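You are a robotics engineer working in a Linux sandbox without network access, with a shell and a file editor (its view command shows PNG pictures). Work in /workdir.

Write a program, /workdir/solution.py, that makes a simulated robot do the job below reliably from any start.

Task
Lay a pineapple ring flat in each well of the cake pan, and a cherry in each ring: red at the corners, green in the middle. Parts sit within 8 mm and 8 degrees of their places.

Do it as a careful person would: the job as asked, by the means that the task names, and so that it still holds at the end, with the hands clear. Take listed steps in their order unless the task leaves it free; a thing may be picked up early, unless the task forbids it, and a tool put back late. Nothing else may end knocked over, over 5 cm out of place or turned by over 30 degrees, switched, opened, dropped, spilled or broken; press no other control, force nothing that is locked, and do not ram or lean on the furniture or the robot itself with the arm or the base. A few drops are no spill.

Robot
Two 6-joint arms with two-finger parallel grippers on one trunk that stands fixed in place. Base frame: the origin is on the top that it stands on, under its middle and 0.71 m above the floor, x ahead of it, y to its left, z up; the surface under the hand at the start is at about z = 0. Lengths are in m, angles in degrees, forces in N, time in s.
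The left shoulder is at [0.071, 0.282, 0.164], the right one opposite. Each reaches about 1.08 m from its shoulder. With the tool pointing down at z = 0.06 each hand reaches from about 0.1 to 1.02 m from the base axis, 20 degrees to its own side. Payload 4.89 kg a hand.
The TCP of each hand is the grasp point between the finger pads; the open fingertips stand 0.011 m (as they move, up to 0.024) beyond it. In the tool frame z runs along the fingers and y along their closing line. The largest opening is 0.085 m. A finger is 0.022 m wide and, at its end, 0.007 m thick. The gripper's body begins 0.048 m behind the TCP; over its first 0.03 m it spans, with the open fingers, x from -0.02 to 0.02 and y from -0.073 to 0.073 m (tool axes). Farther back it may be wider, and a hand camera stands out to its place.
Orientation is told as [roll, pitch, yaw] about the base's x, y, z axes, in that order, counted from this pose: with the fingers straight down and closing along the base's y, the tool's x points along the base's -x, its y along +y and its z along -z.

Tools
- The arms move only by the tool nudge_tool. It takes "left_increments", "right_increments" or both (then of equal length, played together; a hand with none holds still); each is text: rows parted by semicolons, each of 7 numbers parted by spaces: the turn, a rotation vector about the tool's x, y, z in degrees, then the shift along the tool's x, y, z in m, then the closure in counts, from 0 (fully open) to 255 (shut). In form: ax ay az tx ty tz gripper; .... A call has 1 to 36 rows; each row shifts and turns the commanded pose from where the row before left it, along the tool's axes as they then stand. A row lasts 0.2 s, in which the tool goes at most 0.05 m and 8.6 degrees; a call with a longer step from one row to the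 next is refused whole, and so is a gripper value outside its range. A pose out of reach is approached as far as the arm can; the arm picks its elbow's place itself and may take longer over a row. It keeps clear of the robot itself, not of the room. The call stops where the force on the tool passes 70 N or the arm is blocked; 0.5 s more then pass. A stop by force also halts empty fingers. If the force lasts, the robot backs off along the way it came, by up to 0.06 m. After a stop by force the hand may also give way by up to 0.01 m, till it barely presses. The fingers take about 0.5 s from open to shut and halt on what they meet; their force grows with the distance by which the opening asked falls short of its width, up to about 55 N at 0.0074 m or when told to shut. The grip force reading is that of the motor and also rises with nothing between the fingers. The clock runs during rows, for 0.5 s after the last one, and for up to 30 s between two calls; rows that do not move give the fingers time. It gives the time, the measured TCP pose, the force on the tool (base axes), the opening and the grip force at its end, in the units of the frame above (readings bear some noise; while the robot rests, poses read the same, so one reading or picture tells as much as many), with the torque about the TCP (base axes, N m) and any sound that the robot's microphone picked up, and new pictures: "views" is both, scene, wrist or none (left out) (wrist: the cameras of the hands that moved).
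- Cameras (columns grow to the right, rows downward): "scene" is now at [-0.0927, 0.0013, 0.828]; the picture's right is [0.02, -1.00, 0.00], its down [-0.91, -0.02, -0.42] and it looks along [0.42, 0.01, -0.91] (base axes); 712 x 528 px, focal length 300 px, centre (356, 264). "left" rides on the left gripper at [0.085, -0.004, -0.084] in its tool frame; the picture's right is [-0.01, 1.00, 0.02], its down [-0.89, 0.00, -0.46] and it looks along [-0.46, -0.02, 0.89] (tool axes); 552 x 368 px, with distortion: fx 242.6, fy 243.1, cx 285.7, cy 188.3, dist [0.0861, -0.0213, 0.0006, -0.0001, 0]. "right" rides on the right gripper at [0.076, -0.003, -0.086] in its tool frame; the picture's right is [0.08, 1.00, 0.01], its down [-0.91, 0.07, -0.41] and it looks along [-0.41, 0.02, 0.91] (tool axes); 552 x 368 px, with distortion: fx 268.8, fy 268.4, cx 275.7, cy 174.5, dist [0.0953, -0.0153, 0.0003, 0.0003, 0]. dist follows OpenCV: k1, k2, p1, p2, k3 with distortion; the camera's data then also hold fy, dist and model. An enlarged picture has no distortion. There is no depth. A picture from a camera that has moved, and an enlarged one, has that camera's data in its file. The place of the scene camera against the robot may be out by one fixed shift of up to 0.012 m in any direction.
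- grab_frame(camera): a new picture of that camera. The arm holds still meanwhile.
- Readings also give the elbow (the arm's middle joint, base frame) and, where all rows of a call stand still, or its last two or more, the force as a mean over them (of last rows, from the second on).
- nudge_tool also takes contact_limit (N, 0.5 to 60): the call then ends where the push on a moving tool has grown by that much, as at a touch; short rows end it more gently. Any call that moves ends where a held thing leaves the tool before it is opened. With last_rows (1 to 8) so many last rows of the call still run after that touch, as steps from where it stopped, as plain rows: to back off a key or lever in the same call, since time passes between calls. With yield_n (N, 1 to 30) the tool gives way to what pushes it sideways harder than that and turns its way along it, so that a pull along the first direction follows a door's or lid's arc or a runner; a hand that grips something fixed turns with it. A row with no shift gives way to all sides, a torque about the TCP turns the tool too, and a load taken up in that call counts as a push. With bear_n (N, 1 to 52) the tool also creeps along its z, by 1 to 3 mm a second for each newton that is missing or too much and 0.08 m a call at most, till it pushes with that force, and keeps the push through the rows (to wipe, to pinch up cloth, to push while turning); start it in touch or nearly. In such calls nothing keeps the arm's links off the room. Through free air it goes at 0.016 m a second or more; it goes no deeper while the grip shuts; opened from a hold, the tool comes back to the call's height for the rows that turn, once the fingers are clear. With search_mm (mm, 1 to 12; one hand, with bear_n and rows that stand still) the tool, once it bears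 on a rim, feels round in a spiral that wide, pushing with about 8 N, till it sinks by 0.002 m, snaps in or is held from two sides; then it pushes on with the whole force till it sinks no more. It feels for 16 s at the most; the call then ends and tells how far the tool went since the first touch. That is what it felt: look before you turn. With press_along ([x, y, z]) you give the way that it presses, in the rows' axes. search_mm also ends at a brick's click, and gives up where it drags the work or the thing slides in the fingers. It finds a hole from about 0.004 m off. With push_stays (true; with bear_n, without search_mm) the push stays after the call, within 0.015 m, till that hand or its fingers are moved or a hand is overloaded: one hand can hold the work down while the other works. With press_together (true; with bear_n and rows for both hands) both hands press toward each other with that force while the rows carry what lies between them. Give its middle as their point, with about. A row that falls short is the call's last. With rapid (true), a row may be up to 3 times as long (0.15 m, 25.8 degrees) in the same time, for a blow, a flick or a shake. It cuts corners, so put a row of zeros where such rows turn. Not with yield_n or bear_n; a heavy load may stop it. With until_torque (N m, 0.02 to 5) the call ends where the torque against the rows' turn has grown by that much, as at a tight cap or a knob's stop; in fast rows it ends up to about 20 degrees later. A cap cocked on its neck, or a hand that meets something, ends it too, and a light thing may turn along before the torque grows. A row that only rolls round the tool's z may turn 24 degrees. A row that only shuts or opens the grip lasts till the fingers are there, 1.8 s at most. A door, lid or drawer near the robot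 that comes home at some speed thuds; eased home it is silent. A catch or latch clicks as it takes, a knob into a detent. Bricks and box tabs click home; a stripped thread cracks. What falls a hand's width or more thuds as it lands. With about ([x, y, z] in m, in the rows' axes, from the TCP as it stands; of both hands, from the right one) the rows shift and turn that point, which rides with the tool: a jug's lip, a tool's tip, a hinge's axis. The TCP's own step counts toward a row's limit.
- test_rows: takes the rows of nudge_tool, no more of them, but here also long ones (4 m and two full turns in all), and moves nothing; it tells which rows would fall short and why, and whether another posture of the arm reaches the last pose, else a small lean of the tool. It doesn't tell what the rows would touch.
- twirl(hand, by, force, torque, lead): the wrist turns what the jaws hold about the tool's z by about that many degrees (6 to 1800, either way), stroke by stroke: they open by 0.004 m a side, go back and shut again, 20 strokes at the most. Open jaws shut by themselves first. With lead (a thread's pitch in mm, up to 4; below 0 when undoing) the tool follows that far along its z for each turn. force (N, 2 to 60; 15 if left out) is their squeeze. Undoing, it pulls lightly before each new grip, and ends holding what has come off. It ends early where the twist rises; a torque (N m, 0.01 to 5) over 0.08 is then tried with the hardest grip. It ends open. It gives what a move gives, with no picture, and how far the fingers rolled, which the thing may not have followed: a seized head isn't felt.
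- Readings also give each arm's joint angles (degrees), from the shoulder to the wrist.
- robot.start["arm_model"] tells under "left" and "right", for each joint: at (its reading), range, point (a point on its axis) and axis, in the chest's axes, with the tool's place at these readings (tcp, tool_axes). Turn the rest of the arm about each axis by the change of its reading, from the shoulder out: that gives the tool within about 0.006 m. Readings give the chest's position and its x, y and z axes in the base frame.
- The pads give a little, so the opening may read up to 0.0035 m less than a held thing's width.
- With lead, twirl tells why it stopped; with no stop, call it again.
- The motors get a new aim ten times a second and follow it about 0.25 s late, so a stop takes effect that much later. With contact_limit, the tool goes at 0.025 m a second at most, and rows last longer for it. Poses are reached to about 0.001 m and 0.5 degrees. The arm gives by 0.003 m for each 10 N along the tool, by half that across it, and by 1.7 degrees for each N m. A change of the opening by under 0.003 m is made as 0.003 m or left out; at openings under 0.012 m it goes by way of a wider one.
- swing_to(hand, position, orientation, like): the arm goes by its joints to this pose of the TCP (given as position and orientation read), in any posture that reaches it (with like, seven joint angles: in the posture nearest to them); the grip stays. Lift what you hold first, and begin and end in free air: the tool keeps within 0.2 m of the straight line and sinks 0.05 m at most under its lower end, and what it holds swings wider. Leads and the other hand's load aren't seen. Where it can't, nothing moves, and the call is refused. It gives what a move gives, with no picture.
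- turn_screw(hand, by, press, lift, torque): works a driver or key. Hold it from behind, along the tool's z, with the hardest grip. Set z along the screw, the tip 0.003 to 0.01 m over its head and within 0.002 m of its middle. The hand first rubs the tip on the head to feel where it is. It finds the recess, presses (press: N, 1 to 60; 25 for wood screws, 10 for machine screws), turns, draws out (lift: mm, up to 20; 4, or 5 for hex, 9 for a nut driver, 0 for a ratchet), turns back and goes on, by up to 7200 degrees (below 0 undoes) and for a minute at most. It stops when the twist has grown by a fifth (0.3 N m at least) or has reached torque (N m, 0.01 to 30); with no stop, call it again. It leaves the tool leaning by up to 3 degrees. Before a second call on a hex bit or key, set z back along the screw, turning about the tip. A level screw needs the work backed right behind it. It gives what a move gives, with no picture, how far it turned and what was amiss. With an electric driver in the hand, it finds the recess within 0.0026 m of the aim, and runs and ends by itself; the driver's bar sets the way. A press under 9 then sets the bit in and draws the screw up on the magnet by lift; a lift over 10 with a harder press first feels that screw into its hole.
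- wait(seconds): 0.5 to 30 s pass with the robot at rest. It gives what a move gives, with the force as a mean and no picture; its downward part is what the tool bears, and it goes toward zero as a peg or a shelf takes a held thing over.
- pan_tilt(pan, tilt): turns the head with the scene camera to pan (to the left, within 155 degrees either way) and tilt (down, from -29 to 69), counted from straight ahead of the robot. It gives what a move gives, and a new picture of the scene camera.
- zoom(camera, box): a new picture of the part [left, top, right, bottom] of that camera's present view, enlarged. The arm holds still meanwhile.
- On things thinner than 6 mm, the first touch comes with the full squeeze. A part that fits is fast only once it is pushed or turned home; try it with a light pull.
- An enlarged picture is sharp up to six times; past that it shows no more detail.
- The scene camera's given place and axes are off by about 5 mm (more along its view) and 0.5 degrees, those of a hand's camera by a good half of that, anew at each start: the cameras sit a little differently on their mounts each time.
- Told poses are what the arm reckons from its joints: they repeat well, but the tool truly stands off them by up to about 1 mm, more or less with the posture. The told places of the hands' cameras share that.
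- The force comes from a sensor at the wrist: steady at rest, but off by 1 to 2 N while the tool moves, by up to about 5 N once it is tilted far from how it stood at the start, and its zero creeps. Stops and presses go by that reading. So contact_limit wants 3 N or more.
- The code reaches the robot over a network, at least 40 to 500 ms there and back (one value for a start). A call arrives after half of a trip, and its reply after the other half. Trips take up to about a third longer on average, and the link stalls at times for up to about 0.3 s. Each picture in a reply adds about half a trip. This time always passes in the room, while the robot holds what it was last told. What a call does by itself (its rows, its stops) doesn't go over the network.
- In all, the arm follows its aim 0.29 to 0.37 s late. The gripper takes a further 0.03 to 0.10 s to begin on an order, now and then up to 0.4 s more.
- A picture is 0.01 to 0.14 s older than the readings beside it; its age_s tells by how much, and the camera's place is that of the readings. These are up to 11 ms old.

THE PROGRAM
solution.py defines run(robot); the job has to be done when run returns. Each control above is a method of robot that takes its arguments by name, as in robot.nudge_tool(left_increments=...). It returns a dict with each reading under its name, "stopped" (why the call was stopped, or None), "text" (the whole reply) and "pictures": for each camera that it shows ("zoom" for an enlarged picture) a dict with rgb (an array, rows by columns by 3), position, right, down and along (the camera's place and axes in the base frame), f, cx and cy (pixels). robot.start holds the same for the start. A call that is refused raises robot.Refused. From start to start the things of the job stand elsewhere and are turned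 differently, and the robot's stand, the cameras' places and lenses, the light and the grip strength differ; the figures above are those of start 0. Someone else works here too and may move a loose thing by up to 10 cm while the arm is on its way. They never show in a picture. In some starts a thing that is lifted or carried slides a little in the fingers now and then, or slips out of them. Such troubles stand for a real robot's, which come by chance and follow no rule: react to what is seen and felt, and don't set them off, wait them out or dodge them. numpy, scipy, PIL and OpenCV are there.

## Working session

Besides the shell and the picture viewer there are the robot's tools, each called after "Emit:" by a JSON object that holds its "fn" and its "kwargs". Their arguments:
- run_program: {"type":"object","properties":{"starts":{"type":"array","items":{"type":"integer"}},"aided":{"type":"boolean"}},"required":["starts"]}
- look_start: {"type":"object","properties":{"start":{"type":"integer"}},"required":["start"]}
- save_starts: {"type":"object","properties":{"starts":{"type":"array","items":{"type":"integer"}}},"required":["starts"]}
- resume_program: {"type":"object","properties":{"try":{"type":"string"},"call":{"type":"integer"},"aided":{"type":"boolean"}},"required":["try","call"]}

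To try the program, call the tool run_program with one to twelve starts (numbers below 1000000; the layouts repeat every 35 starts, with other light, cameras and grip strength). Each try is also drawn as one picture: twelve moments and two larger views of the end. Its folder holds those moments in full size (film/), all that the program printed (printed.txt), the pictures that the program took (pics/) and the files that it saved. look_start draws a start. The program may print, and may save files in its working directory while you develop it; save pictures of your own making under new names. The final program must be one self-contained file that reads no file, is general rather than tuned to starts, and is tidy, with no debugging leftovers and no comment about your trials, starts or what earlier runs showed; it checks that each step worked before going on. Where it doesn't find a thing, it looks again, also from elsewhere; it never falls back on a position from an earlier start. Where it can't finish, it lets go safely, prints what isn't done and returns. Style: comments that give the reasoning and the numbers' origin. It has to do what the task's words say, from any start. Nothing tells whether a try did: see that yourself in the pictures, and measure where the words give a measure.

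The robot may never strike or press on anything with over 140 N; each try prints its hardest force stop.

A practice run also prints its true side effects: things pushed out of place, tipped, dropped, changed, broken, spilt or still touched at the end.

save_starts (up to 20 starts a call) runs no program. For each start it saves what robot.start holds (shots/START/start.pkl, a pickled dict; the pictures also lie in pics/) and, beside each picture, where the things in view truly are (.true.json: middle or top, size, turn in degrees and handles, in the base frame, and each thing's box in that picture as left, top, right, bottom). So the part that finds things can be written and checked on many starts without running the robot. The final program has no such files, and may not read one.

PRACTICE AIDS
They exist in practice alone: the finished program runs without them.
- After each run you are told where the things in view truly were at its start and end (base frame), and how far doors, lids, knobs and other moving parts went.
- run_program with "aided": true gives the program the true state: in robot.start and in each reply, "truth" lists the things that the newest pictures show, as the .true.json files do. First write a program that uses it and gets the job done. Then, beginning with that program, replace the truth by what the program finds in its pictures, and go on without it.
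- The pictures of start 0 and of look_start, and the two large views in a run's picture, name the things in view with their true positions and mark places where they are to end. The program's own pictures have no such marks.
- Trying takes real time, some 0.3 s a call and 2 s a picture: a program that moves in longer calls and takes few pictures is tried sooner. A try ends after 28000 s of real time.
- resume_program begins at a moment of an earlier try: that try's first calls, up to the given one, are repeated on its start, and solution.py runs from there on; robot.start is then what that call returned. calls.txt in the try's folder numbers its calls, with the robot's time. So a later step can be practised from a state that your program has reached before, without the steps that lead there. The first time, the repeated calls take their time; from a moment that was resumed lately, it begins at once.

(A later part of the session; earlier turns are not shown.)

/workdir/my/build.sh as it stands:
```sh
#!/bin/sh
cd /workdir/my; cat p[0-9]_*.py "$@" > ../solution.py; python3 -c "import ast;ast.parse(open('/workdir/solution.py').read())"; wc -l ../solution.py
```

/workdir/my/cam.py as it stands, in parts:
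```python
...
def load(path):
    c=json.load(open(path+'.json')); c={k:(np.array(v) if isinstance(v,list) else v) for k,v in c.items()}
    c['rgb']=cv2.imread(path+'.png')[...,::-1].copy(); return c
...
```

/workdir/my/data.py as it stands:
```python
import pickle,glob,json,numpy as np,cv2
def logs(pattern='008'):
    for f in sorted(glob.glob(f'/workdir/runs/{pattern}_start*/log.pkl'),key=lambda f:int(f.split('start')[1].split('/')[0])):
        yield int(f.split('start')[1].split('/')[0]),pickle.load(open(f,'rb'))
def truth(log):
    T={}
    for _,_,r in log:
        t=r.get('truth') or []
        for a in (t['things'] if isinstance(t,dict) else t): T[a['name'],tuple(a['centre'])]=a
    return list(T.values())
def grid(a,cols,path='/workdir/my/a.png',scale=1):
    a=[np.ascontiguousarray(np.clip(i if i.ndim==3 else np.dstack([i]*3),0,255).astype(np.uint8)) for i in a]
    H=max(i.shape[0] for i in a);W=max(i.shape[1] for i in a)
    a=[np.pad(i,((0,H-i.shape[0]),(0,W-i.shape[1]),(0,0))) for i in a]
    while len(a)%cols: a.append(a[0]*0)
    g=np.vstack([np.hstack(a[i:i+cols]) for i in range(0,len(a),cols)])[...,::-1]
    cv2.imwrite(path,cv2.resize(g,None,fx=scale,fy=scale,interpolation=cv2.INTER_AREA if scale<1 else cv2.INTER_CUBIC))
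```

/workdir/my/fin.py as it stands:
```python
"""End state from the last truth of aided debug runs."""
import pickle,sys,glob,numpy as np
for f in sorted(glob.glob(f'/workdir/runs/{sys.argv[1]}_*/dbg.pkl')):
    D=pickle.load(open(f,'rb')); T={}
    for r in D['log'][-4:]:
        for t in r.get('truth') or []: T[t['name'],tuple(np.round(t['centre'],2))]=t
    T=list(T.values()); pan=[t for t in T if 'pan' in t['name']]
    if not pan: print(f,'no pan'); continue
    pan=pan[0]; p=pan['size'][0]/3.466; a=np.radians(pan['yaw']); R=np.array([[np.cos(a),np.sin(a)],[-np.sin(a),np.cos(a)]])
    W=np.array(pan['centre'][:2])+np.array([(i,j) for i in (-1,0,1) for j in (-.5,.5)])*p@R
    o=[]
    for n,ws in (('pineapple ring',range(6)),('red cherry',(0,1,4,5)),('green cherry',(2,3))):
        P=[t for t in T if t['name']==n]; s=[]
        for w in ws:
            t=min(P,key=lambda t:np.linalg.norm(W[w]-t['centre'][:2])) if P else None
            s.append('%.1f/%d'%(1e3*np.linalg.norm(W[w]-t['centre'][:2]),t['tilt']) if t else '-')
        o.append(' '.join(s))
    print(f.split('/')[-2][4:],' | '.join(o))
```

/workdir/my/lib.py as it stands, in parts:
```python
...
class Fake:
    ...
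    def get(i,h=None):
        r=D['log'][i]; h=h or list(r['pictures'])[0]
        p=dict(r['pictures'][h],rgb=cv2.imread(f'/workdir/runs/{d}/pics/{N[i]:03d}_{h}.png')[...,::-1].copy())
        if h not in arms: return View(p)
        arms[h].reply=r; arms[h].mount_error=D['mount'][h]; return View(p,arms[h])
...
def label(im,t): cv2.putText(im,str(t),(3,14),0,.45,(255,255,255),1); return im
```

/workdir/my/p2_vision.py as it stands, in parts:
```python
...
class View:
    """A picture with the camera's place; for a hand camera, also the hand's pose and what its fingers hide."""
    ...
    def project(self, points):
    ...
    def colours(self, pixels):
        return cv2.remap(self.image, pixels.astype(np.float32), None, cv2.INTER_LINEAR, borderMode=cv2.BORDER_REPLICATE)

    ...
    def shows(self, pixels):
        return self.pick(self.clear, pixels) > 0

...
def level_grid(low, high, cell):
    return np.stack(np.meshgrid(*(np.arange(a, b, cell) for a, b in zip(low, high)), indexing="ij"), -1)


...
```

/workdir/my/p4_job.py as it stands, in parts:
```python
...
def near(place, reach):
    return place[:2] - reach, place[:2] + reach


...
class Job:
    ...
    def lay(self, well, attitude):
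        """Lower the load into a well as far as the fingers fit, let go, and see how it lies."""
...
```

```bash
cd /workdir/runs; python3 ../my/fin.py 028; grep -E "TROUBLE|PLAN|FALLEN |CENTRED|DROP|  grip|  touch" 028_start15/dbg.txt | awk '$1>430 && $1<1250' | cut -c1-175 | sed "s/\['.*, \('[^']*', '[^']*', '[^']*'\)/[.. \1/" | head -50
```

```text
start12 1.1/0 0.2/0 1.3/0 0.6/0 0.2/0 1.3/0 | 0.9/0 0.9/0 0.2/0 1.7/0 | 1.3/0 1.0/0
start15 2.3/0 91.8/0 1.4/0 0.3/0 5.7/0 1.8/0 | 185.4/180 121.3/180 172.2/180 99.9/180 | 339.2/0 250.9/0
start5 4.7/0 3.6/0 1.1/0 0.5/0 1.0/0 0.6/0 | 5.9/0 4.9/0 0.5/0 0.4/0 | 1.2/0 0.5/0
start8 5.2/0 3.3/0 3.2/0 4.2/180 0.5/0 3.2/0 | 5.4/0 3.5/0 1.6/0 1.0/0 | 2.6/0 4.2/0
 462.2 PLAN ring well 1 left take [0.287, 0.117, 0.069, 0.0, 0.0] lay [0.0, 0.0] aside 0.0 clr 10.0 tests 38
 491.1   touch -1.5 F [-0.3 -0.5  1. ] miss [0.1, -0.5, 7.9] lean 0.0 depth 26.4
 503.3   grip 0.0556 2.9 [-0.5 -0.2 -0.2] [.. '56.8:0.1', '56.1:1.3', '55.5:2.9']
 516.0   touch None F [-0.4 -0.1  0.1] miss [0.4, 0.2, 0.4] lean 0.0 depth 26.5
 521.4 PLAN ring well 2 left take [0.437, 0.17, 0.067, -75.0, 10.0] lay [-75.0, 10.0] aside -3.0 clr 10.0 tests 41
 533.1   touch -1.5 F [-0.1 -0.2  0.6] miss [-0.2, 0.2, 8.0] lean 10.0 depth 26.5
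 543.2   grip 0.0563 4.4 [-0.7 -0.1 -0.9] [.. '56.8:0.3', '56.1:0.1', '55.5:4.4']
 549.6   STOP DROP injected: the held thing left the tool
 549.6 TROUBLE in check pic 70 a pineapple ring slipped out
 549.6 TROUBLE in lay pic 70 a pineapple ring slipped out
 653.2   touch 22.8 F [-0.2  0.   1.7] miss [0.0, 0.6, 3.3] lean 0.0 depth 26.5
 660.0 CENTRED ring [296.9, -16.4, 19.5] r27.9 h11.8 tilt0.0 s0.97 err [-1.1, -0.4, 2.5] ttilt 0
 744.0 PLAN ring well 2 right take [0.291, -0.009, 0.084, -75.0, 0.0] lay [-75.0, 0.0] aside 0.0 clr 4.5 tests 56
 755.3   touch 18.8 F [-0.3  0.1  1.1] miss [0.2, 0.8, 5.4] lean 0.0 depth 26.5
 765.7   grip 0.0542 3.6 [-0.5 -0.1  3.2] [.. '55.5:0.2', '54.8:0.2', '54.1:3.6']
 768.2 TROUBLE in check pic 94 a pineapple ring slipped out
 854.5 PLAN ring well 2 right take [0.29, -0.009, 0.084, 30.0, 0.0] lay [30.0, 0.0] aside 0.0 clr 4.5 tests 63
 865.3   touch 19.1 F [ 1.4 -0.1  0.1] miss [0.2, 0.4, 6.3] lean 0.0 depth 26.5
 882.3   grip 0.0532 5.9 [0.3 0.1 2.2] [.. '53.5:0.0', '52.8:0.2', '52.1:5.9']
 884.8 TROUBLE in check pic 107 a pineapple ring slipped out
 971.8 PLAN ring well 2 right take [0.29, -0.009, 0.084, 180.0, 10.0] lay [180.0, 10.0] aside -3.0 clr 4.5 tests 70
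 984.5   touch 18.3 F [ 0.3 -0.2  1. ] miss [0.4, 0.1, 7.5] lean 10.0 depth 26.5
1000.5   grip 0.0532 5.5 [-0.4 -0.7  2.6] [.. '53.5:0.7', '52.8:0.8', '52.1:5.5']
1003.1 TROUBLE in check pic 120 a pineapple ring slipped out
1065.7 PLAN ring well 2 left take [0.256, 0.237, 0.07, -15.0, 10.0] lay [-15.0, 10.0] aside -3.0 clr 10.0 tests 76
1100.5   touch -1.3 F [ 0.2 -0.4  0. ] miss [0.3, -0.0, 8.2] lean 10.0 depth 26.5
1110.8   grip 0.056 5.7 [-0.1  0.  -0.3] [.. '56.5:0.2', '55.8:0.4', '55.1:5.7']
1123.6   touch None F [-0.4 -0.5 -1.1] miss [0.4, -0.5, 0.2] lean 10.0 depth 26.5
1128.9 PLAN ring well 3 left take [0.427, 0.258, 0.068, -90.0, 10.0] lay [-90.0, 10.0] aside -3.0 clr 10.0 tests 79
1139.9   touch -1.3 F [-0.5 -0.6  0.2] miss [0.2, 0.7, 8.2] lean 10.0 depth 26.5
1145.8   grip 0.0563 3.2 [-0.3 -0.8 -1.2] ['56.8:0.0', '56.1:3.2']
1158.5   touch None F [-0.2 -0.6 -0.6] miss [-0.2, 0.0, 0.3] lean 10.0 depth 26.5
```

```bash
cd /workdir/my && ./build.sh && ls ../runs/028_start5 && cat fin.py && grep -nE "truth|pickle|open\(|dbg" ../solution.py; md5sum ../solution.py
```

```text
1410 ../solution.py
calls.txt
dbg.pkl
dbg.txt
film
film.png
pics
printed.txt
solution.py
"""End state from the last truth of aided debug runs."""
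import pickle,sys,glob,numpy as np
for f in sorted(glob.glob(f'/workdir/runs/{sys.argv[1]}_*/dbg.pkl')):
    D=pickle.load(open(f,'rb')); T={}
    for r in D['log'][-4:]:
        for t in r.get('truth') or []: T[t['name'],tuple(np.round(t['centre'],2))]=t
    T=list(T.values()); pan=[t for t in T if 'pan' in t['name']]
    if not pan: print(f,'no pan'); continue
    pan=pan[0]; p=pan['size'][0]/3.466; a=np.radians(pan['yaw']); R=np.array([[np.cos(a),np.sin(a)],[-np.sin(a),np.cos(a)]])
    W=np.array(pan['centre'][:2])+np.array([(i,j) for i in (-1,0,1) for j in (-.5,.5)])*p@R
    o=[]
    for n,ws in (('pineapple ring',range(6)),('red cherry',(0,1,4,5)),('green cherry',(2,3))):
        P=[t for t in T if t['name']==n]; s=[]
        for w in ws:
            t=min(P,key=lambda t:np.linalg.norm(W[w]-t['centre'][:2])) if P else None
            s.append('%.1f/%d'%(1e3*np.linalg.norm(W[w]-t['centre'][:2]),t['tilt']) if t else '-')
        o.append(' '.join(s))
    print(f.split('/')[-2][4:],' | '.join(o))
56dd72bfc7067f73c73ec1e1256ca28f  ../solution.py
```

Emit:
{"fn": "run_program", "kwargs": {"starts": [1001,1004,1007,1010,1013,1016,1019,1022,1025,1028]}}

```text
start 1001: the program ran to its end; ended at 705 s after 312 calls; force stops 0; side effects: none; picture: runs/029_start1001/film.png
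truly, at the start (base frame, m): grey cake pan middle [0.349, -0.016, 0.013], turned -99.0 degrees; pineapple ring middle [0.352, 0.401, 0.006], turned 81.0 degrees; pineapple ring middle [0.335, 0.296, 0.006], turned 128.0 degrees; pineapple ring middle [0.449, 0.385, 0.006], turned 175.0 degrees; pineapple ring middle [0.432, 0.279, 0.006], turned -138.0 degrees; pineapple ring middle [0.546, 0.369, 0.006], turned -91.0 degrees; pineapple ring middle [0.529, 0.263, 0.006], turned -44.0 degrees; red cherry middle [0.177, -0.244, 0.01], turned 78.0 degrees; green cherry middle [0.227, -0.262, 0.01], turned -48.0 degrees; red cherry middle [0.156, -0.31, 0.01], turned -14.0 degrees; red cherry middle [0.262, -0.344, 0.01], turned -95.0 degrees; green cherry middle [0.267, -0.27, 0.01], turned -67.0 degrees; red cherry middle [0.193, -0.304, 0.01], turned 32.0 degrees; cake leaflet middle [0.6, -0.181, 0.133], turned -99.0 degrees; lid middle [0.657, 0.171, 0.095], turned 88.0 degrees; spice jar middle [0.657, 0.171, 0.048], turned 88.0 degrees
truly, at the end (base frame, m): grey cake pan middle [0.349, -0.016, 0.013], turned -99.0 degrees; pineapple ring middle [0.312, 0.099, 0.007], turned 81.0 degrees; pineapple ring middle [0.297, -0.009, 0.007], turned 128.0 degrees; pineapple ring middle [0.419, 0.081, 0.007], turned 174.0 degrees; pineapple ring middle [0.385, -0.13, 0.007], turned -138.0 degrees; pineapple ring middle [0.403, -0.025, 0.007], turned -91.0 degrees; pineapple ring middle [0.281, -0.115, 0.007], turned -45.0 degrees; red cherry middle [0.419, 0.082, 0.01], turned 138.0 degrees; green cherry middle [0.403, -0.026, 0.01], turned -48.0 degrees; red cherry middle [0.386, -0.13, 0.01], turned 3.0 degrees; red cherry middle [0.282, -0.115, 0.01], turned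 -95.0 degrees; green cherry middle [0.296, -0.009, 0.01], turned -66.0 degrees; red cherry middle [0.313, 0.098, 0.01], turned 32.0 degrees
Done: each well holds its ring and its cherry.

start 1004: the program ran to its end; ended at 767 s after 324 calls; force stops 0; side effects: none; picture: runs/029_start1004/film.png
truly, at the start (base frame, m): grey cake pan middle [0.264, -0.013, 0.007], turned -93.0 degrees; pineapple ring middle [0.226, 0.356, 0.002], turned 90.0 degrees; pineapple ring middle [0.227, 0.26, 0.002], turned 137.0 degrees; pineapple ring middle [0.324, 0.357, 0.002], turned -176.0 degrees; pineapple ring middle [0.325, 0.26, 0.002], turned -129.0 degrees; pineapple ring middle [0.422, 0.357, 0.002], turned -82.0 degrees; pineapple ring middle [0.422, 0.261, 0.002], turned -35.0 degrees; red cherry middle [0.239, -0.293, 0.004], turned -21.0 degrees; green cherry middle [0.288, -0.305, 0.004], turned -21.0 degrees; red cherry middle [0.244, -0.335, 0.004], turned -68.0 degrees; red cherry middle [0.309, -0.359, 0.004], turned 170.0 degrees; green cherry middle [0.355, -0.314, 0.004], turned -98.0 degrees; red cherry middle [0.361, -0.35, 0.004], turned -138.0 degrees; cake leaflet middle [0.594, 0.018, 0.127], turned -91.0 degrees; large steel tray middle [0.324, 0.308, -0.004], turned -90.0 degrees
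truly, at the end (base frame, m): grey cake pan middle [0.265, -0.014, 0.007], turned -93.0 degrees; pineapple ring middle [0.313, -0.016, 0.001], turned 90.0 degrees; pineapple ring middle [0.209, -0.11, 0.002], turned 137.0 degrees; pineapple ring middle [0.22, 0.088, 0.002], turned -177.0 degrees; pineapple ring middle [0.31, -0.116, 0.001], turned -128.0 degrees; pineapple ring middle [0.319, 0.082, 0.002], turned -83.0 degrees; pineapple ring middle [0.217, -0.013, 0.002], turned -34.0 degrees; red cherry middle [0.221, 0.088, 0.004], turned -24.0 degrees; green cherry middle [0.218, -0.012, 0.004], turned -24.0 degrees; red cherry middle [0.318, 0.084, 0.004], turned -67.0 degrees; red cherry middle [0.311, -0.117, 0.004], turned 170.0 degrees; green cherry middle [0.314, -0.015, 0.004], turned -98.0 degrees; red cherry middle [0.209, -0.111, 0.004], turned -139.0 degrees
Done: each well holds its ring and its cherry.

start 1007: the program ran to its end; ended at 920 s after 357 calls; force stops 0; side effects: none; picture: runs/029_start1007/film.png
truly, at the start (base frame, m): grey cake pan middle [0.269, 0.011, 0.007], turned 83.0 degrees; pineapple ring middle [0.241, 0.381, 0.002], turned 89.0 degrees; pineapple ring middle [0.24, 0.284, 0.002], turned 136.0 degrees; pineapple ring middle [0.342, 0.38, 0.002], turned -177.0 degrees; pineapple ring middle [0.341, 0.283, 0.002], turned -130.0 degrees; pineapple ring middle [0.443, 0.379, 0.002], turned -83.0 degrees; pineapple ring middle [0.442, 0.282, 0.002], turned -36.0 degrees; red cherry middle [0.333, -0.299, 0.005], turned -179.0 degrees; red cherry middle [0.284, -0.376, 0.005], turned 30.0 degrees; red cherry middle [0.215, -0.285, 0.005], turned -157.0 degrees; green cherry middle [0.238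, -0.362, 0.005], turned -41.0 degrees; red cherry middle [0.276, -0.295, 0.005], turned 174.0 degrees; lid middle [0.692, 0.226, 0.102], turned -5.0 degrees; cake leaflet middle [0.575, -0.122, 0.123], turned -105.0 degrees; tea tin middle [0.692, 0.226, 0.05], turned -5.0 degrees; lid middle [0.641, 0.464, 0.102], turned -108.0 degrees
truly, at the end (base frame, m): grey cake pan middle [0.269, 0.011, 0.007], turned 84.0 degrees; pineapple ring middle [0.32, 0.011, 0.002], turned 90.0 degrees; pineapple ring middle [0.205, -0.084, 0.002], turned 136.0 degrees; pineapple ring middle [0.232, 0.115, 0.002], turned 168.0 degrees; pineapple ring middle [0.307, -0.096, 0.002], turned -129.0 degrees; pineapple ring middle [0.331, 0.106, 0.002], turned -84.0 degrees; pineapple ring middle [0.22, 0.016, 0.002], turned -35.0 degrees; red cherry middle [0.331, 0.107, 0.005], turned 177.0 degrees; green cherry middle [0.321, 0.013, 0.005], turned 78.0 degrees; red cherry middle [0.306, -0.097, 0.005], turned 29.0 degrees; red cherry middle [0.232, 0.117, 0.005], turned -157.0 degrees; green cherry middle [0.22, 0.016, 0.005], turned -41.0 degrees; red cherry middle [0.206, -0.084, 0.005], turned 171.0 degrees
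Done: each well holds its ring and its cherry.

start 1010: the program ran to its end; ended at 734 s after 313 calls; force stops 0; side effects: none; picture: runs/029_start1010/film.png
truly, at the start (base frame, m): grey cake pan middle [0.366, -0.04, 0.015], turned -19.0 degrees; pineapple ring middle [0.372, 0.393, 0.01], turned 83.0 degrees; pineapple ring middle [0.361, 0.299, 0.01], turned 130.0 degrees; pineapple ring middle [0.475, 0.38, 0.01], turned 177.0 degrees; pineapple ring middle [0.464, 0.286, 0.01], turned -136.0 degrees; pineapple ring middle [0.578, 0.367, 0.01], turned -89.0 degrees; pineapple ring middle [0.567, 0.273, 0.01], turned -42.0 degrees; red cherry middle [0.31, -0.263, 0.013], turned -46.0 degrees; green cherry middle [0.318, -0.37, 0.013], turned 73.0 degrees; red cherry middle [0.338, -0.415, 0.013], turned 148.0 degrees; red cherry middle [0.413, -0.333, 0.013], turned 146.0 degrees; green cherry middle [0.287, -0.341, 0.013], turned -24.0 degrees; red cherry middle [0.362, -0.302, 0.013], turned -75.0 degrees; cake leaflet middle [0.679, -0.029, 0.132], turned -92.0 degrees; large steel tray middle [0.47, 0.333, 0.004], turned -97.0 degrees; small steel tray middle [0.331, -0.344, 0.004], turned -126.0 degrees
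truly, at the end (base frame, m): grey cake pan middle [0.366, -0.04, 0.015], turned -19.0 degrees; pineapple ring middle [0.473, -0.026, 0.01], turned 83.0 degrees; pineapple ring middle [0.44, -0.119, 0.01], turned 130.0 degrees; pineapple ring middle [0.293, 0.037, 0.01], turned 178.0 degrees; pineapple ring middle [0.261, -0.056, 0.01], turned -136.0 degrees; pineapple ring middle [0.381, 0.005, 0.01], turned -119.0 degrees; pineapple ring middle [0.35, -0.085, 0.01], turned -43.0 degrees; red cherry middle [0.293, 0.038, 0.013], turned -46.0 degrees; green cherry middle [0.349, -0.084, 0.013], turned 76.0 degrees; red cherry middle [0.44, -0.119, 0.013], turned 147.0 degrees; red cherry middle [0.26, -0.055, 0.013], turned 147.0 degrees; green cherry middle [0.38, 0.005, 0.013], turned -26.0 degrees; red cherry middle [0.473, -0.026, 0.013], turned -72.0 degrees
Done: each well holds its ring and its cherry.

start 1013: the program ran to its end; ended at 712 s after 307 calls; force stops 0; side effects: none; picture: runs/029_start1013/film.png
truly, at the start (base frame, m): grey cake pan middle [0.324, -0.075, 0.006], turned -155.0 degrees; pineapple ring middle [0.201, 0.216, 0.001], turned 118.0 degrees; pineapple ring middle [0.243, 0.135, 0.001], turned 165.0 degrees; pineapple ring middle [0.282, 0.258, 0.001], turned -148.0 degrees; pineapple ring middle [0.324, 0.177, 0.001], turned -101.0 degrees; pineapple ring middle [0.362, 0.3, 0.001], turned -54.0 degrees; pineapple ring middle [0.404, 0.219, 0.001], turned -7.0 degrees; green cherry middle [0.307, -0.291, 0.004], turned -155.0 degrees; red cherry middle [0.384, -0.271, 0.004], turned 115.0 degrees; red cherry middle [0.25, -0.347, 0.004], turned -163.0 degrees; red cherry middle [0.335, -0.333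, 0.004], turned 104.0 degrees; lid middle [0.724, -0.299, 0.085], turned 171.0 degrees; spice jar middle [0.724, -0.299, 0.041], turned 171.0 degrees; lid middle [0.482, -0.228, 0.085], turned -46.0 degrees; spice jar middle [0.482, -0.228, 0.041], turned -46.0 degrees; cake leaflet middle [0.634, 0.008, 0.119], turned -78.0 degrees
truly, at the end (base frame, m): grey cake pan middle [0.324, -0.075, 0.006], turned -155.0 degrees; pineapple ring middle [0.222, -0.071, 0.001], turned 118.0 degrees; pineapple ring middle [0.262, -0.155, 0.001], turned 164.0 degrees; pineapple ring middle [0.306, -0.034, 0.001], turned -149.0 degrees; pineapple ring middle [0.343, -0.117, 0.001], turned -101.0 degrees; pineapple ring middle [0.389, 0.004, 0.001], turned -55.0 degrees; pineapple ring middle [0.426, -0.079, 0.001], turned -7.0 degrees; red cherry middle [0.263, -0.155, 0.004], turned 177.0 degrees; green cherry middle [0.343, -0.117, 0.004], turned -155.0 degrees; red cherry middle [0.388, 0.003, 0.004], turned 114.0 degrees; red cherry middle [0.223, -0.072, 0.004], turned -164.0 degrees; green cherry middle [0.306, -0.034, 0.004], turned -18.0 degrees; red cherry middle [0.426, -0.079, 0.004], turned 104.0 degrees
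truly, parts that move: microwave start button slides from 0 (shut) to 2 (open) mm: -0 at the start, -0 to -0 on the way, -0 at the end
Done: each well holds its ring and its cherry.

start 1016: the program ran to its end; ended at 806 s after 319 calls; force stops 0; side effects: none; picture: runs/029_start1016/film.png
truly, at the start (base frame, m): grey cake pan middle [0.325, -0.023, 0.01], turned -80.0 degrees; pineapple ring middle [0.172, 0.297, 0.004], turned 99.0 degrees; pineapple ring middle [0.185, 0.209, 0.004], turned 146.0 degrees; pineapple ring middle [0.256, 0.31, 0.004], turned -167.0 degrees; pineapple ring middle [0.269, 0.221, 0.004], turned -120.0 degrees; pineapple ring middle [0.34, 0.322, 0.004], turned -73.0 degrees; pineapple ring middle [0.353, 0.234, 0.004], turned -26.0 degrees; red cherry middle [0.25, -0.291, 0.007], turned 54.0 degrees; green cherry middle [0.329, -0.337, 0.007], turned -134.0 degrees; red cherry middle [0.271, -0.34, 0.007], turned -52.0 degrees; red cherry middle [0.377, -0.265, 0.007], turned -70.0 degrees; green cherry middle [0.384, -0.317, 0.007], turned 79.0 degrees; red cherry middle [0.284, -0.277, 0.007], turned 175.0 degrees; lid middle [0.494, 0.284, 0.084], turned 177.0 degrees; spice jar middle [0.494, 0.284, 0.042], turned 177.0 degrees; lid middle [0.505, -0.463, 0.1], turned 133.0 degrees
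truly, at the end (base frame, m): grey cake pan middle [0.325, -0.023, 0.01], turned -80.0 degrees; pineapple ring middle [0.261, 0.065, 0.004], turned 99.0 degrees; pineapple ring middle [0.373, -0.014, 0.004], turned 145.0 degrees; pineapple ring middle [0.356, 0.082, 0.004], turned -167.0 degrees; pineapple ring middle [0.294, -0.128, 0.004], turned -120.0 degrees; pineapple ring middle [0.277, -0.031, 0.004], turned -73.0 degrees; pineapple ring middle [0.391, -0.111, 0.004], turned -27.0 degrees; red cherry middle [0.391, -0.111, 0.007], turned 53.0 degrees; green cherry middle [0.276, -0.032, 0.007], turned -133.0 degrees; red cherry middle [0.295, -0.128, 0.007], turned -51.0 degrees; red cherry middle [0.262, 0.066, 0.007], turned -70.0 degrees; green cherry middle [0.374, -0.013, 0.007], turned 79.0 degrees; red cherry middle [0.357, 0.082, 0.007], turned 174.0 degrees
Done: each well holds its ring and its cherry.

start 1019: the program ran to its end; ended at 792 s after 355 calls; force stops 0; side effects: none; picture: runs/029_start1019/film.png
truly, at the start (base frame, m): grey cake pan middle [0.281, 0.029, 0.012], turned -93.0 degrees; pineapple ring middle [0.199, 0.371, 0.006], turned 86.0 degrees; pineapple ring middle [0.192, 0.285, 0.006], turned 133.0 degrees; pineapple ring middle [0.283, 0.364, 0.006], turned 180.0 degrees; pineapple ring middle [0.276, 0.278, 0.006], turned -133.0 degrees; pineapple ring middle [0.367, 0.358, 0.006], turned -86.0 degrees; pineapple ring middle [0.36, 0.272, 0.006], turned -39.0 degrees; red cherry middle [0.281, -0.329, 0.009], turned -60.0 degrees; green cherry middle [0.221, -0.3, 0.009], turned -66.0 degrees; red cherry middle [0.358, -0.279, 0.009], turned -53.0 degrees; red cherry middle [0.245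, -0.346, 0.009], turned -29.0 degrees; green cherry middle [0.263, -0.295, 0.009], turned 63.0 degrees; red cherry middle [0.343, -0.358, 0.009], turned 5.0 degrees; cake leaflet middle [0.542, -0.083, 0.12], turned -92.0 degrees; small steel tray middle [0.294, -0.317, 0.0], turned -81.0 degrees; large steel tray middle [0.279, 0.321, 0.0], turned -94.0 degrees
truly, at the end (base frame, m): grey cake pan middle [0.225, 0.066, 0.012], turned -93.0 degrees; pineapple ring middle [0.27, 0.149, 0.006], turned 56.0 degrees; pineapple ring middle [0.183, 0.066, 0.006], turned 133.0 degrees; pineapple ring middle [0.188, 0.153, 0.006], turned -179.0 degrees; pineapple ring middle [0.262, -0.019, 0.006], turned -134.0 degrees; pineapple ring middle [0.269, 0.062, 0.006], turned -86.0 degrees; pineapple ring middle [0.18, -0.018, 0.006], turned -39.0 degrees; red cherry middle [0.271, 0.149, 0.009], turned -61.0 degrees; green cherry middle [0.269, 0.063, 0.009], turned -66.0 degrees; red cherry middle [0.188, 0.153, 0.009], turned -55.0 degrees; red cherry middle [0.179, -0.018, 0.009], turned -29.0 degrees; green cherry middle [0.183, 0.066, 0.009], turned 62.0 degrees; red cherry middle [0.263, -0.019, 0.009], turned 6.0 degrees
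Looking again: the pan is not where it was
Done: each well holds its ring and its cherry.

start 1022: the program ran to its end; ended at 850 s after 362 calls; force stops 0; side effects: none; picture: runs/029_start1022/film.png
truly, at the start (base frame, m): grey cake pan middle [0.301, 0.001, 0.012], turned 175.0 degrees; pineapple ring middle [0.224, 0.34, 0.007], turned 152.0 degrees; pineapple ring middle [0.288, 0.469, 0.007], turned -161.0 degrees; pineapple ring middle [0.315, 0.364, 0.007], turned -114.0 degrees; pineapple ring middle [0.38, 0.493, 0.007], turned -67.0 degrees; pineapple ring middle [0.407, 0.388, 0.007], turned -20.0 degrees; red cherry middle [0.369, -0.233, 0.01], turned -4.0 degrees; green cherry middle [0.377, -0.297, 0.01], turned 37.0 degrees; red cherry middle [0.298, -0.322, 0.01], turned 15.0 degrees; red cherry middle [0.31, -0.267, 0.01], turned 76.0 degrees; green cherry middle [0.254, -0.277, 0.01], turned 46.0 degrees; red cherry middle [0.258, -0.358, 0.01], turned 80.0 degrees; cake leaflet middle [0.632, -0.029, 0.131], turned -87.0 degrees; tumbler middle [0.585, -0.43, 0.045], turned -112.0 degrees; large steel tray middle [0.302, 0.416, 0.0], turned -75.0 degrees; small steel tray middle [0.309, -0.291, -0.001], turned -77.0 degrees
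truly, at the end (base frame, m): grey cake pan middle [0.301, 0.001, 0.012], turned 175.0 degrees; pineapple ring middle [0.41, 0.044, 0.006], turned 60.0 degrees; pineapple ring middle [0.4, -0.059, 0.006], turned 151.0 degrees; pineapple ring middle [0.203, 0.061, 0.006], turned -162.0 degrees; pineapple ring middle [0.192, -0.041, 0.006], turned -114.0 degrees; pineapple ring middle [0.307, 0.053, 0.006], turned -68.0 degrees; pineapple ring middle [0.298, -0.051, 0.006], turned -19.0 degrees; red cherry middle [0.202, 0.062, 0.01], turned -2.0 degrees; green cherry middle [0.298, -0.05, 0.01], turned 38.0 degrees; red cherry middle [0.192, -0.039, 0.01], turned 14.0 degrees; red cherry middle [0.411, 0.044, 0.01], turned 76.0 degrees; green cherry middle [0.306, 0.052, 0.01], turned 48.0 degrees; red cherry middle [0.402, -0.058, 0.01], turned 80.0 degrees
Looking again: the pan is not where it was
Done: each well holds its ring and its cherry.

start 1025: the program ran to its end; ended at 838 s after 341 calls; force stops 0; side effects: none; picture: runs/029_start1025/film.png
truly, at the start (base frame, m): grey cake pan middle [0.348, -0.052, 0.014], turned -73.0 degrees; pineapple ring middle [0.235, 0.335, 0.008], turned 95.0 degrees; pineapple ring middle [0.244, 0.231, 0.008], turned 142.0 degrees; pineapple ring middle [0.336, 0.345, 0.008], turned -171.0 degrees; pineapple ring middle [0.345, 0.24, 0.008], turned -124.0 degrees; pineapple ring middle [0.437, 0.353, 0.008], turned -77.0 degrees; pineapple ring middle [0.446, 0.249, 0.008], turned -30.0 degrees; red cherry middle [0.361, -0.296, 0.012], turned 68.0 degrees; green cherry middle [0.456, -0.377, 0.012], turned -2.0 degrees; red cherry middle [0.376, -0.359, 0.012], turned -11.0 degrees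; red cherry middle [0.514, -0.289, 0.012], turned 7.0 degrees; green cherry middle [0.488, -0.36, 0.012], turned 21.0 degrees; red cherry middle [0.432, -0.295, 0.012], turned 1.0 degrees; lid middle [0.612, -0.45, 0.095], turned -139.0 degrees; tumbler middle [0.643, 0.319, 0.045], turned -80.0 degrees; cake leaflet middle [0.663, -0.025, 0.126], turned -82.0 degrees
truly, at the end (base frame, m): grey cake pan middle [0.348, -0.052, 0.014], turned -73.0 degrees; pineapple ring middle [0.365, 0.049, 0.008], turned 95.0 degrees; pineapple ring middle [0.302, -0.066, 0.008], turned 142.0 degrees; pineapple ring middle [0.277, 0.023, 0.008], turned -171.0 degrees; pineapple ring middle [0.42, -0.128, 0.008], turned -124.0 degrees; pineapple ring middle [0.392, -0.039, 0.008], turned -77.0 degrees; pineapple ring middle [0.332, -0.156, 0.008], turned -45.0 degrees; red cherry middle [0.366, 0.05, 0.012], turned 69.0 degrees; green cherry middle [0.393, -0.039, 0.012], turned -2.0 degrees; red cherry middle [0.42, -0.127, 0.012], turned -10.0 degrees; red cherry middle [0.332, -0.156, 0.012], turned 36.0 degrees; green cherry middle [0.303, -0.066, 0.012], turned 36.0 degrees; red cherry middle [0.277, 0.023, 0.012], turned 18.0 degrees
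Looking again: a red cherry is not where it was
Done: each well holds its ring and its cherry.

start 1028: the program ran to its end; ended at 700 s after 311 calls; force stops 0; side effects: none; picture: runs/029_start1028/film.png
truly, at the start (base frame, m): grey cake pan middle [0.313, -0.146, 0.011], turned -101.0 degrees; pineapple ring middle [0.303, 0.282, 0.006], turned 83.0 degrees; pineapple ring middle [0.293, 0.197, 0.006], turned 130.0 degrees; pineapple ring middle [0.389, 0.272, 0.006], turned 177.0 degrees; pineapple ring middle [0.379, 0.187, 0.006], turned -136.0 degrees; pineapple ring middle [0.475, 0.262, 0.006], turned -89.0 degrees; pineapple ring middle [0.465, 0.177, 0.006], turned -42.0 degrees; lid middle [0.666, 0.169, 0.085], turned -19.0 degrees; spice jar middle [0.666, 0.169, 0.043], turned -19.0 degrees; lid middle [0.637, 0.346, 0.104], turned -176.0 degrees; cake leaflet middle [0.593, -0.151, 0.123], turned -93.0 degrees; spice jar middle [0.33, -0.565, 0.043], turned -103.0 degrees; tea tin middle [0.637, 0.346, 0.053], turned -176.0 degrees; small steel tray middle [0.263, -0.397, -0.001], turned -96.0 degrees; large steel tray middle [0.384, 0.229, -0.001], turned -97.0 degrees
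truly, at the end (base frame, m): grey cake pan middle [0.313, -0.146, 0.011], turned -101.0 degrees; pineapple ring middle [0.355, -0.154, 0.006], turned 82.0 degrees; pineapple ring middle [0.343, -0.244, 0.006], turned 129.0 degrees; pineapple ring middle [0.287, -0.051, 0.006], turned 179.0 degrees; pineapple ring middle [0.257, -0.222, 0.006], turned -136.0 degrees; pineapple ring middle [0.374, -0.069, 0.006], turned -88.0 degrees; pineapple ring middle [0.271, -0.14, 0.006], turned -42.0 degrees; red cherry middle [0.373, -0.069, 0.009], turned 87.0 degrees; green cherry middle [0.356, -0.153, 0.009], turned -51.0 degrees; red cherry middle [0.344, -0.243, 0.009], turned 158.0 degrees; red cherry middle [0.287, -0.051, 0.009], turned 116.0 degrees; green cherry middle [0.27, -0.139, 0.009], turned 44.0 degrees; red cherry middle [0.257, -0.222, 0.009], turned 55.0 degrees
truly, parts that move: microwave time dial turns from 0 (shut) to 330 (open) degrees: 0 at the start, 0 to 0 on the way, 0 at the end; microwave start button slides from 0 (shut) to 2 (open) mm: -0 at the start, -0 to -0 on the way, -0 at the end; microwave stop button slides from 0 (shut) to 2 (open) mm: -0 at the start, -0 to -0 on the way, -0 at the end
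Done: each well holds its ring and its cherry.
```

```bash
cd /workdir/my && cat > ver.py <<'E'
"""Offsets from the wells, from the true end positions (mm): pan x y yaw | 6 rings | cherries r g r r g r."""
import pickle,glob,sys,numpy as np
pitch={}
for f in sorted(glob.glob('/workdir/runs/0*/dbg.pkl')):
    n=int(f.split('start')[1].split('/')[0])%35
    if n in pitch: continue
    P=[t for r in pickle.load(open(f,'rb'))['log'][:8] for t in r.get('truth') or [] if 'cake pan' in t['name']]
    if P: pitch[n]=P[0]['size'][0]/3.466*1e3
for l in sys.stdin:
    v=np.array(l.replace('|',' ').split(),float); s=int(v[0]); a=np.radians(v[3]); P=v[4:].reshape(12,2)
    W=v[1:3]+np.array([(i,j) for i in (-1,0,1) for j in (-.5,.5)])*pitch[s%35]@np.array([[np.cos(a),np.sin(a)],[-np.sin(a),np.cos(a)]])
    d=lambda ws,ks:max(np.linalg.norm(W[w]-P[ks],axis=1).min() for w in ws)
    print(s,'worst ring %.1f red %.1f green %.1f'%(d(range(6),list(range(6))),d((0,1,4,5),[6,8,9,11]),d((2,3),[7,10])))
E
python3 ver.py <<'E'
1001 349 -16 -99 | 312 99 297 -9 419 81 385 -130 403 -25 281 -115 | 419 82 403 -26 386 -130 282 -115 296 -9 313 98
1004 265 -14 -93 | 313 -16 209 -110 220 88 310 -116 319 82 217 -13 | 221 88 218 -12 318 84 311 -117 314 -15 209 -111
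1007 269 11 84 | 320 11 205 -84 232 115 307 -96 331 106 220 16 | 331 107 321 13 306 -97 232 117 220 16 206 -84
1010 366 -40 -19 | 473 -26 440 -119 293 37 261 -56 381 5 350 -85 | 293 38 349 -84 440 -119 260 -55 380 5 473 -26
1013 324 -75 -155 | 222 -71 262 -155 306 -34 343 -117 389 4 426 -79 | 263 -155 343 -117 388 3 223 -72 306 -34 426 -79
1016 325 -23 -80 | 261 65 373 -14 356 82 294 -128 277 -31 391 -111 | 391 -111 276 -32 295 -128 262 66 374 -13 357 82
1019 225 66 -93 | 270 149 183 66 188 153 262 -19 269 62 180 -18 | 271 149 269 63 188 153 179 -18 183 66 263 -19
1022 301 1 175 | 410 44 400 -59 203 61 192 -41 307 53 298 -51 | 202 62 298 -50 192 -39 411 44 306 52 402 -58
1025 348 -52 -73 | 365 49 302 -66 277 23 420 -128 392 -39 332 -156 | 366 50 393 -39 420 -127 332 -156 303 -66 277 23
1028 313 -146 -101 | 355 -154 343 -244 287 -51 257 -222 374 -69 271 -140 | 373 -69 356 -153 344 -243 287 -51 270 -139 257 -222
E
cp ../solution.py final_029.py; grep -ciE "thud|left the tool" ../runs/029_*/calls.txt; sed -n 30,33p ../runs/029_start1022/calls.txt | cut -c1-220
```

```text
1001 worst ring 2.7 red 3.2 green 2.3
1004 worst ring 2.0 red 3.3 green 2.1
1007 worst ring 5.3 red 3.5 green 7.5
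1010 worst ring 3.9 red 3.9 green 1.8
1013 worst ring 2.9 red 2.4 green 1.5
1016 worst ring 2.0 red 2.6 green 2.1
1019 worst ring 2.4 red 1.9 green 2.2
1022 worst ring 1.7 red 3.0 green 1.6
1025 worst ring 2.5 red 2.5 green 1.0
1028 worst ring 5.4 red 5.6 green 1.3
../runs/029_start1001/calls.txt:0
../runs/029_start1004/calls.txt:0
../runs/029_start1007/calls.txt:0
../runs/029_start1010/calls.txt:0
../runs/029_start1013/calls.txt:0
../runs/029_start1016/calls.txt:0
../runs/029_start1019/calls.txt:0
../runs/029_start1022/calls.txt:0
../runs/029_start1025/calls.txt:0
../runs/029_start1028/calls.txt:0
30 84.5 s test_rows
31 86.5 s nudge_tool
32 89.9 s nudge_tool
33 92.3 s nudge_tool
```

View /workdir/runs/029_start1019/film.png

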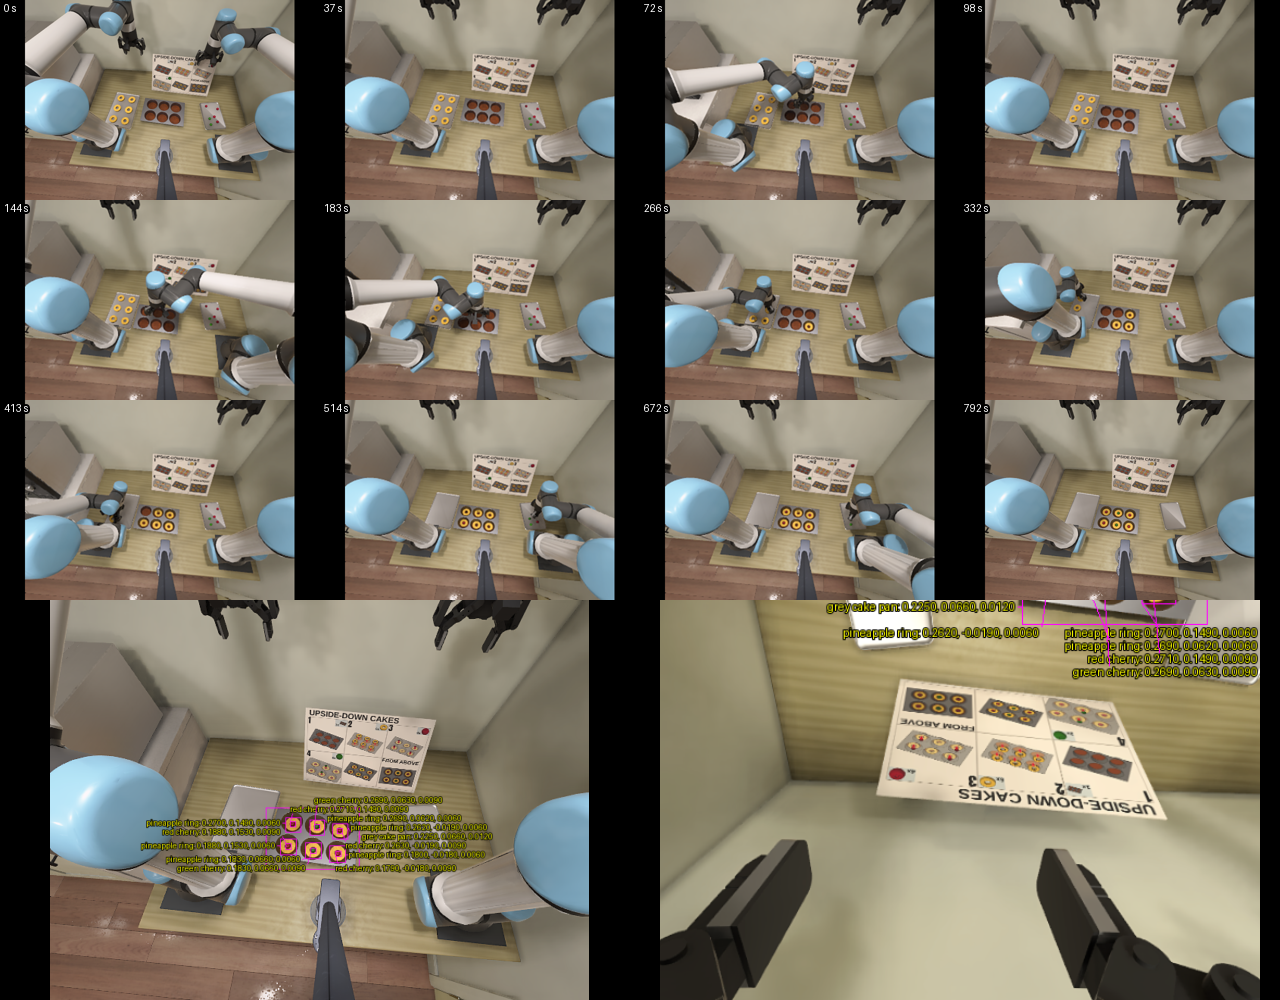

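```bash
cd /workdir/my && cat > un.py <<'E'
"""Crops round a place in all wrist pictures of an unaided run that show it from near."""
from lib import *
import json
d=sys.argv[1]; P=np.array(eval(sys.argv[2]))/1e3; lo,hi=eval(sys.argv[3]); ims=[]
for f in sorted(glob.glob(f'/workdir/runs/{d}/pics/*.png')):
    n=int(f.split('/')[-1][:3])
    if 'scene' in f or not lo<=n<=hi: continue
    J=json.load(open(f[:-4]+'.json')); J=J.get('camera',J) if isinstance(J.get('camera'),dict) else J
    v=View(dict(J,position=np.array(J['position']),rgb=cv2.imread(f)[...,::-1].copy()))
    if v.shows(v.project(P)) and np.linalg.norm(v.position-P)<.33:
        g=level_grid(*near(P,.055),.0007); im=v.colours(v.project(np.dstack([g,np.full(g.shape[:2],P[2])]))).astype(np.uint8)
        c=len(g)//2; cv2.drawMarker(im,(c,c),(0,255,255),0,8,1); ims.append(label(im,f.split('/')[-1][:5]))
print(len(ims)); grid(ims[:40],10)
E
python3 un.py 029_start1007 "(318.7,5.8,7)" "(20,200)"; ls ../runs/029_start1007/pics/*.png | sed 's/.*\///;s/.png//;s/_left/l/;s/_right/r/' | tr '\n' ' '
```

```text
24
000l 000r 000_scene 001l 001r 002l 002r 004l 004r 005l 005r 007l 007r 008l 008r 014r 017r 020r 022r 028r 033l 036l 039l 041l 047l 051l 052l 064l 066l 068l 073l 076l 077l 086l 088l 090l 094l 098l 099l 109l 111l 112l 117l 120l 121l 132l 134l 135l 140l 143l 144l 154l 157l 158l 162l 165l 167l 176l 178l 179l 183l 189r 190r 208r 210r 211r 217r 220r 221r 233r 235r 236r 245r 248r 249r 262r 264r 265r 272r 275r 276r 289r 291r 292r 301r 304r 305r 324r 326r 327r 336r 339r 340r 358r 360r 361r 370r 372r 374r 376r 378r 381l 381r 382l 382r 384l 384r 385l 385r 386l 386r 387l 387r 390r 392r 395r 397r 399r 401r 403r 405r 
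```

View /workdir/my/a.png

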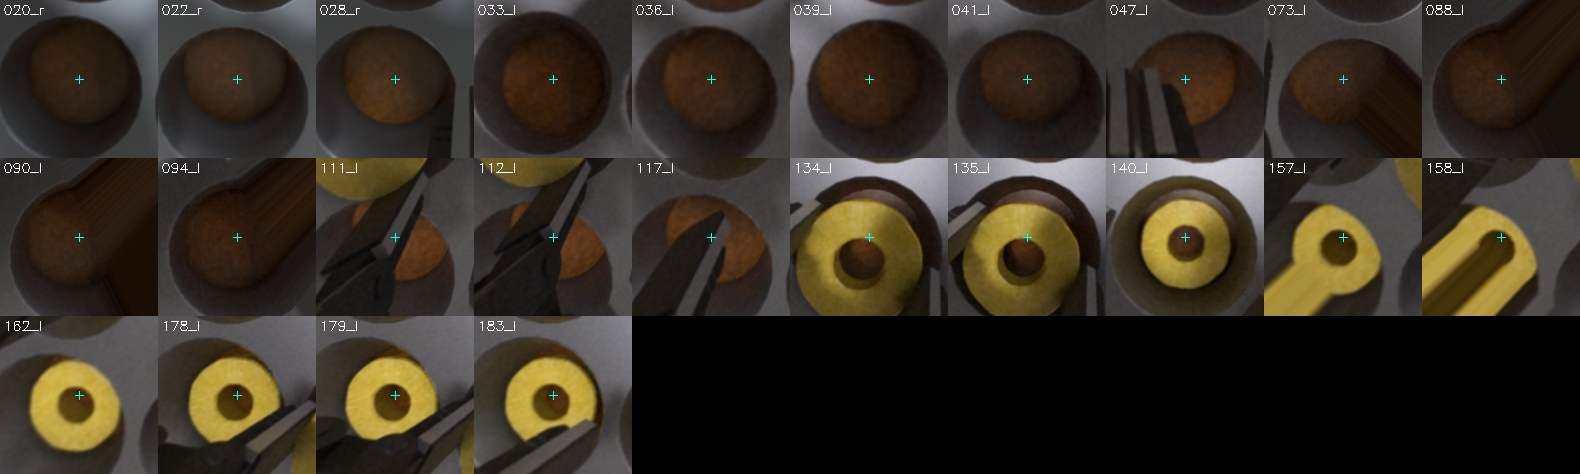

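```bash
cd /workdir/my
python3 un.py 029_start1007 "(318.7,5.8,7)" "(324,380)"
```

```text
10
```

View /workdir/my/a.png

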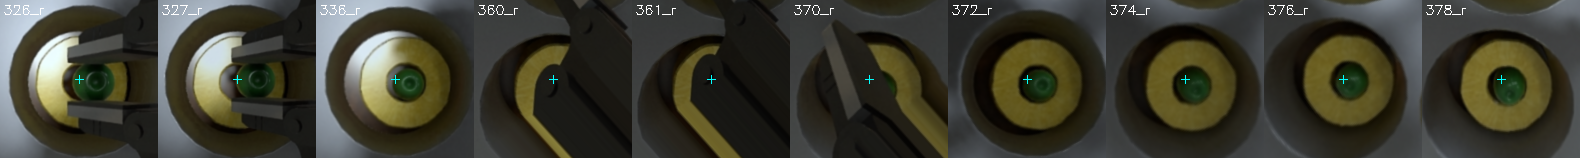

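```bash
cd /workdir/my && ./build.sh zz_debug.py
```

```text
1489 ../solution.py
```

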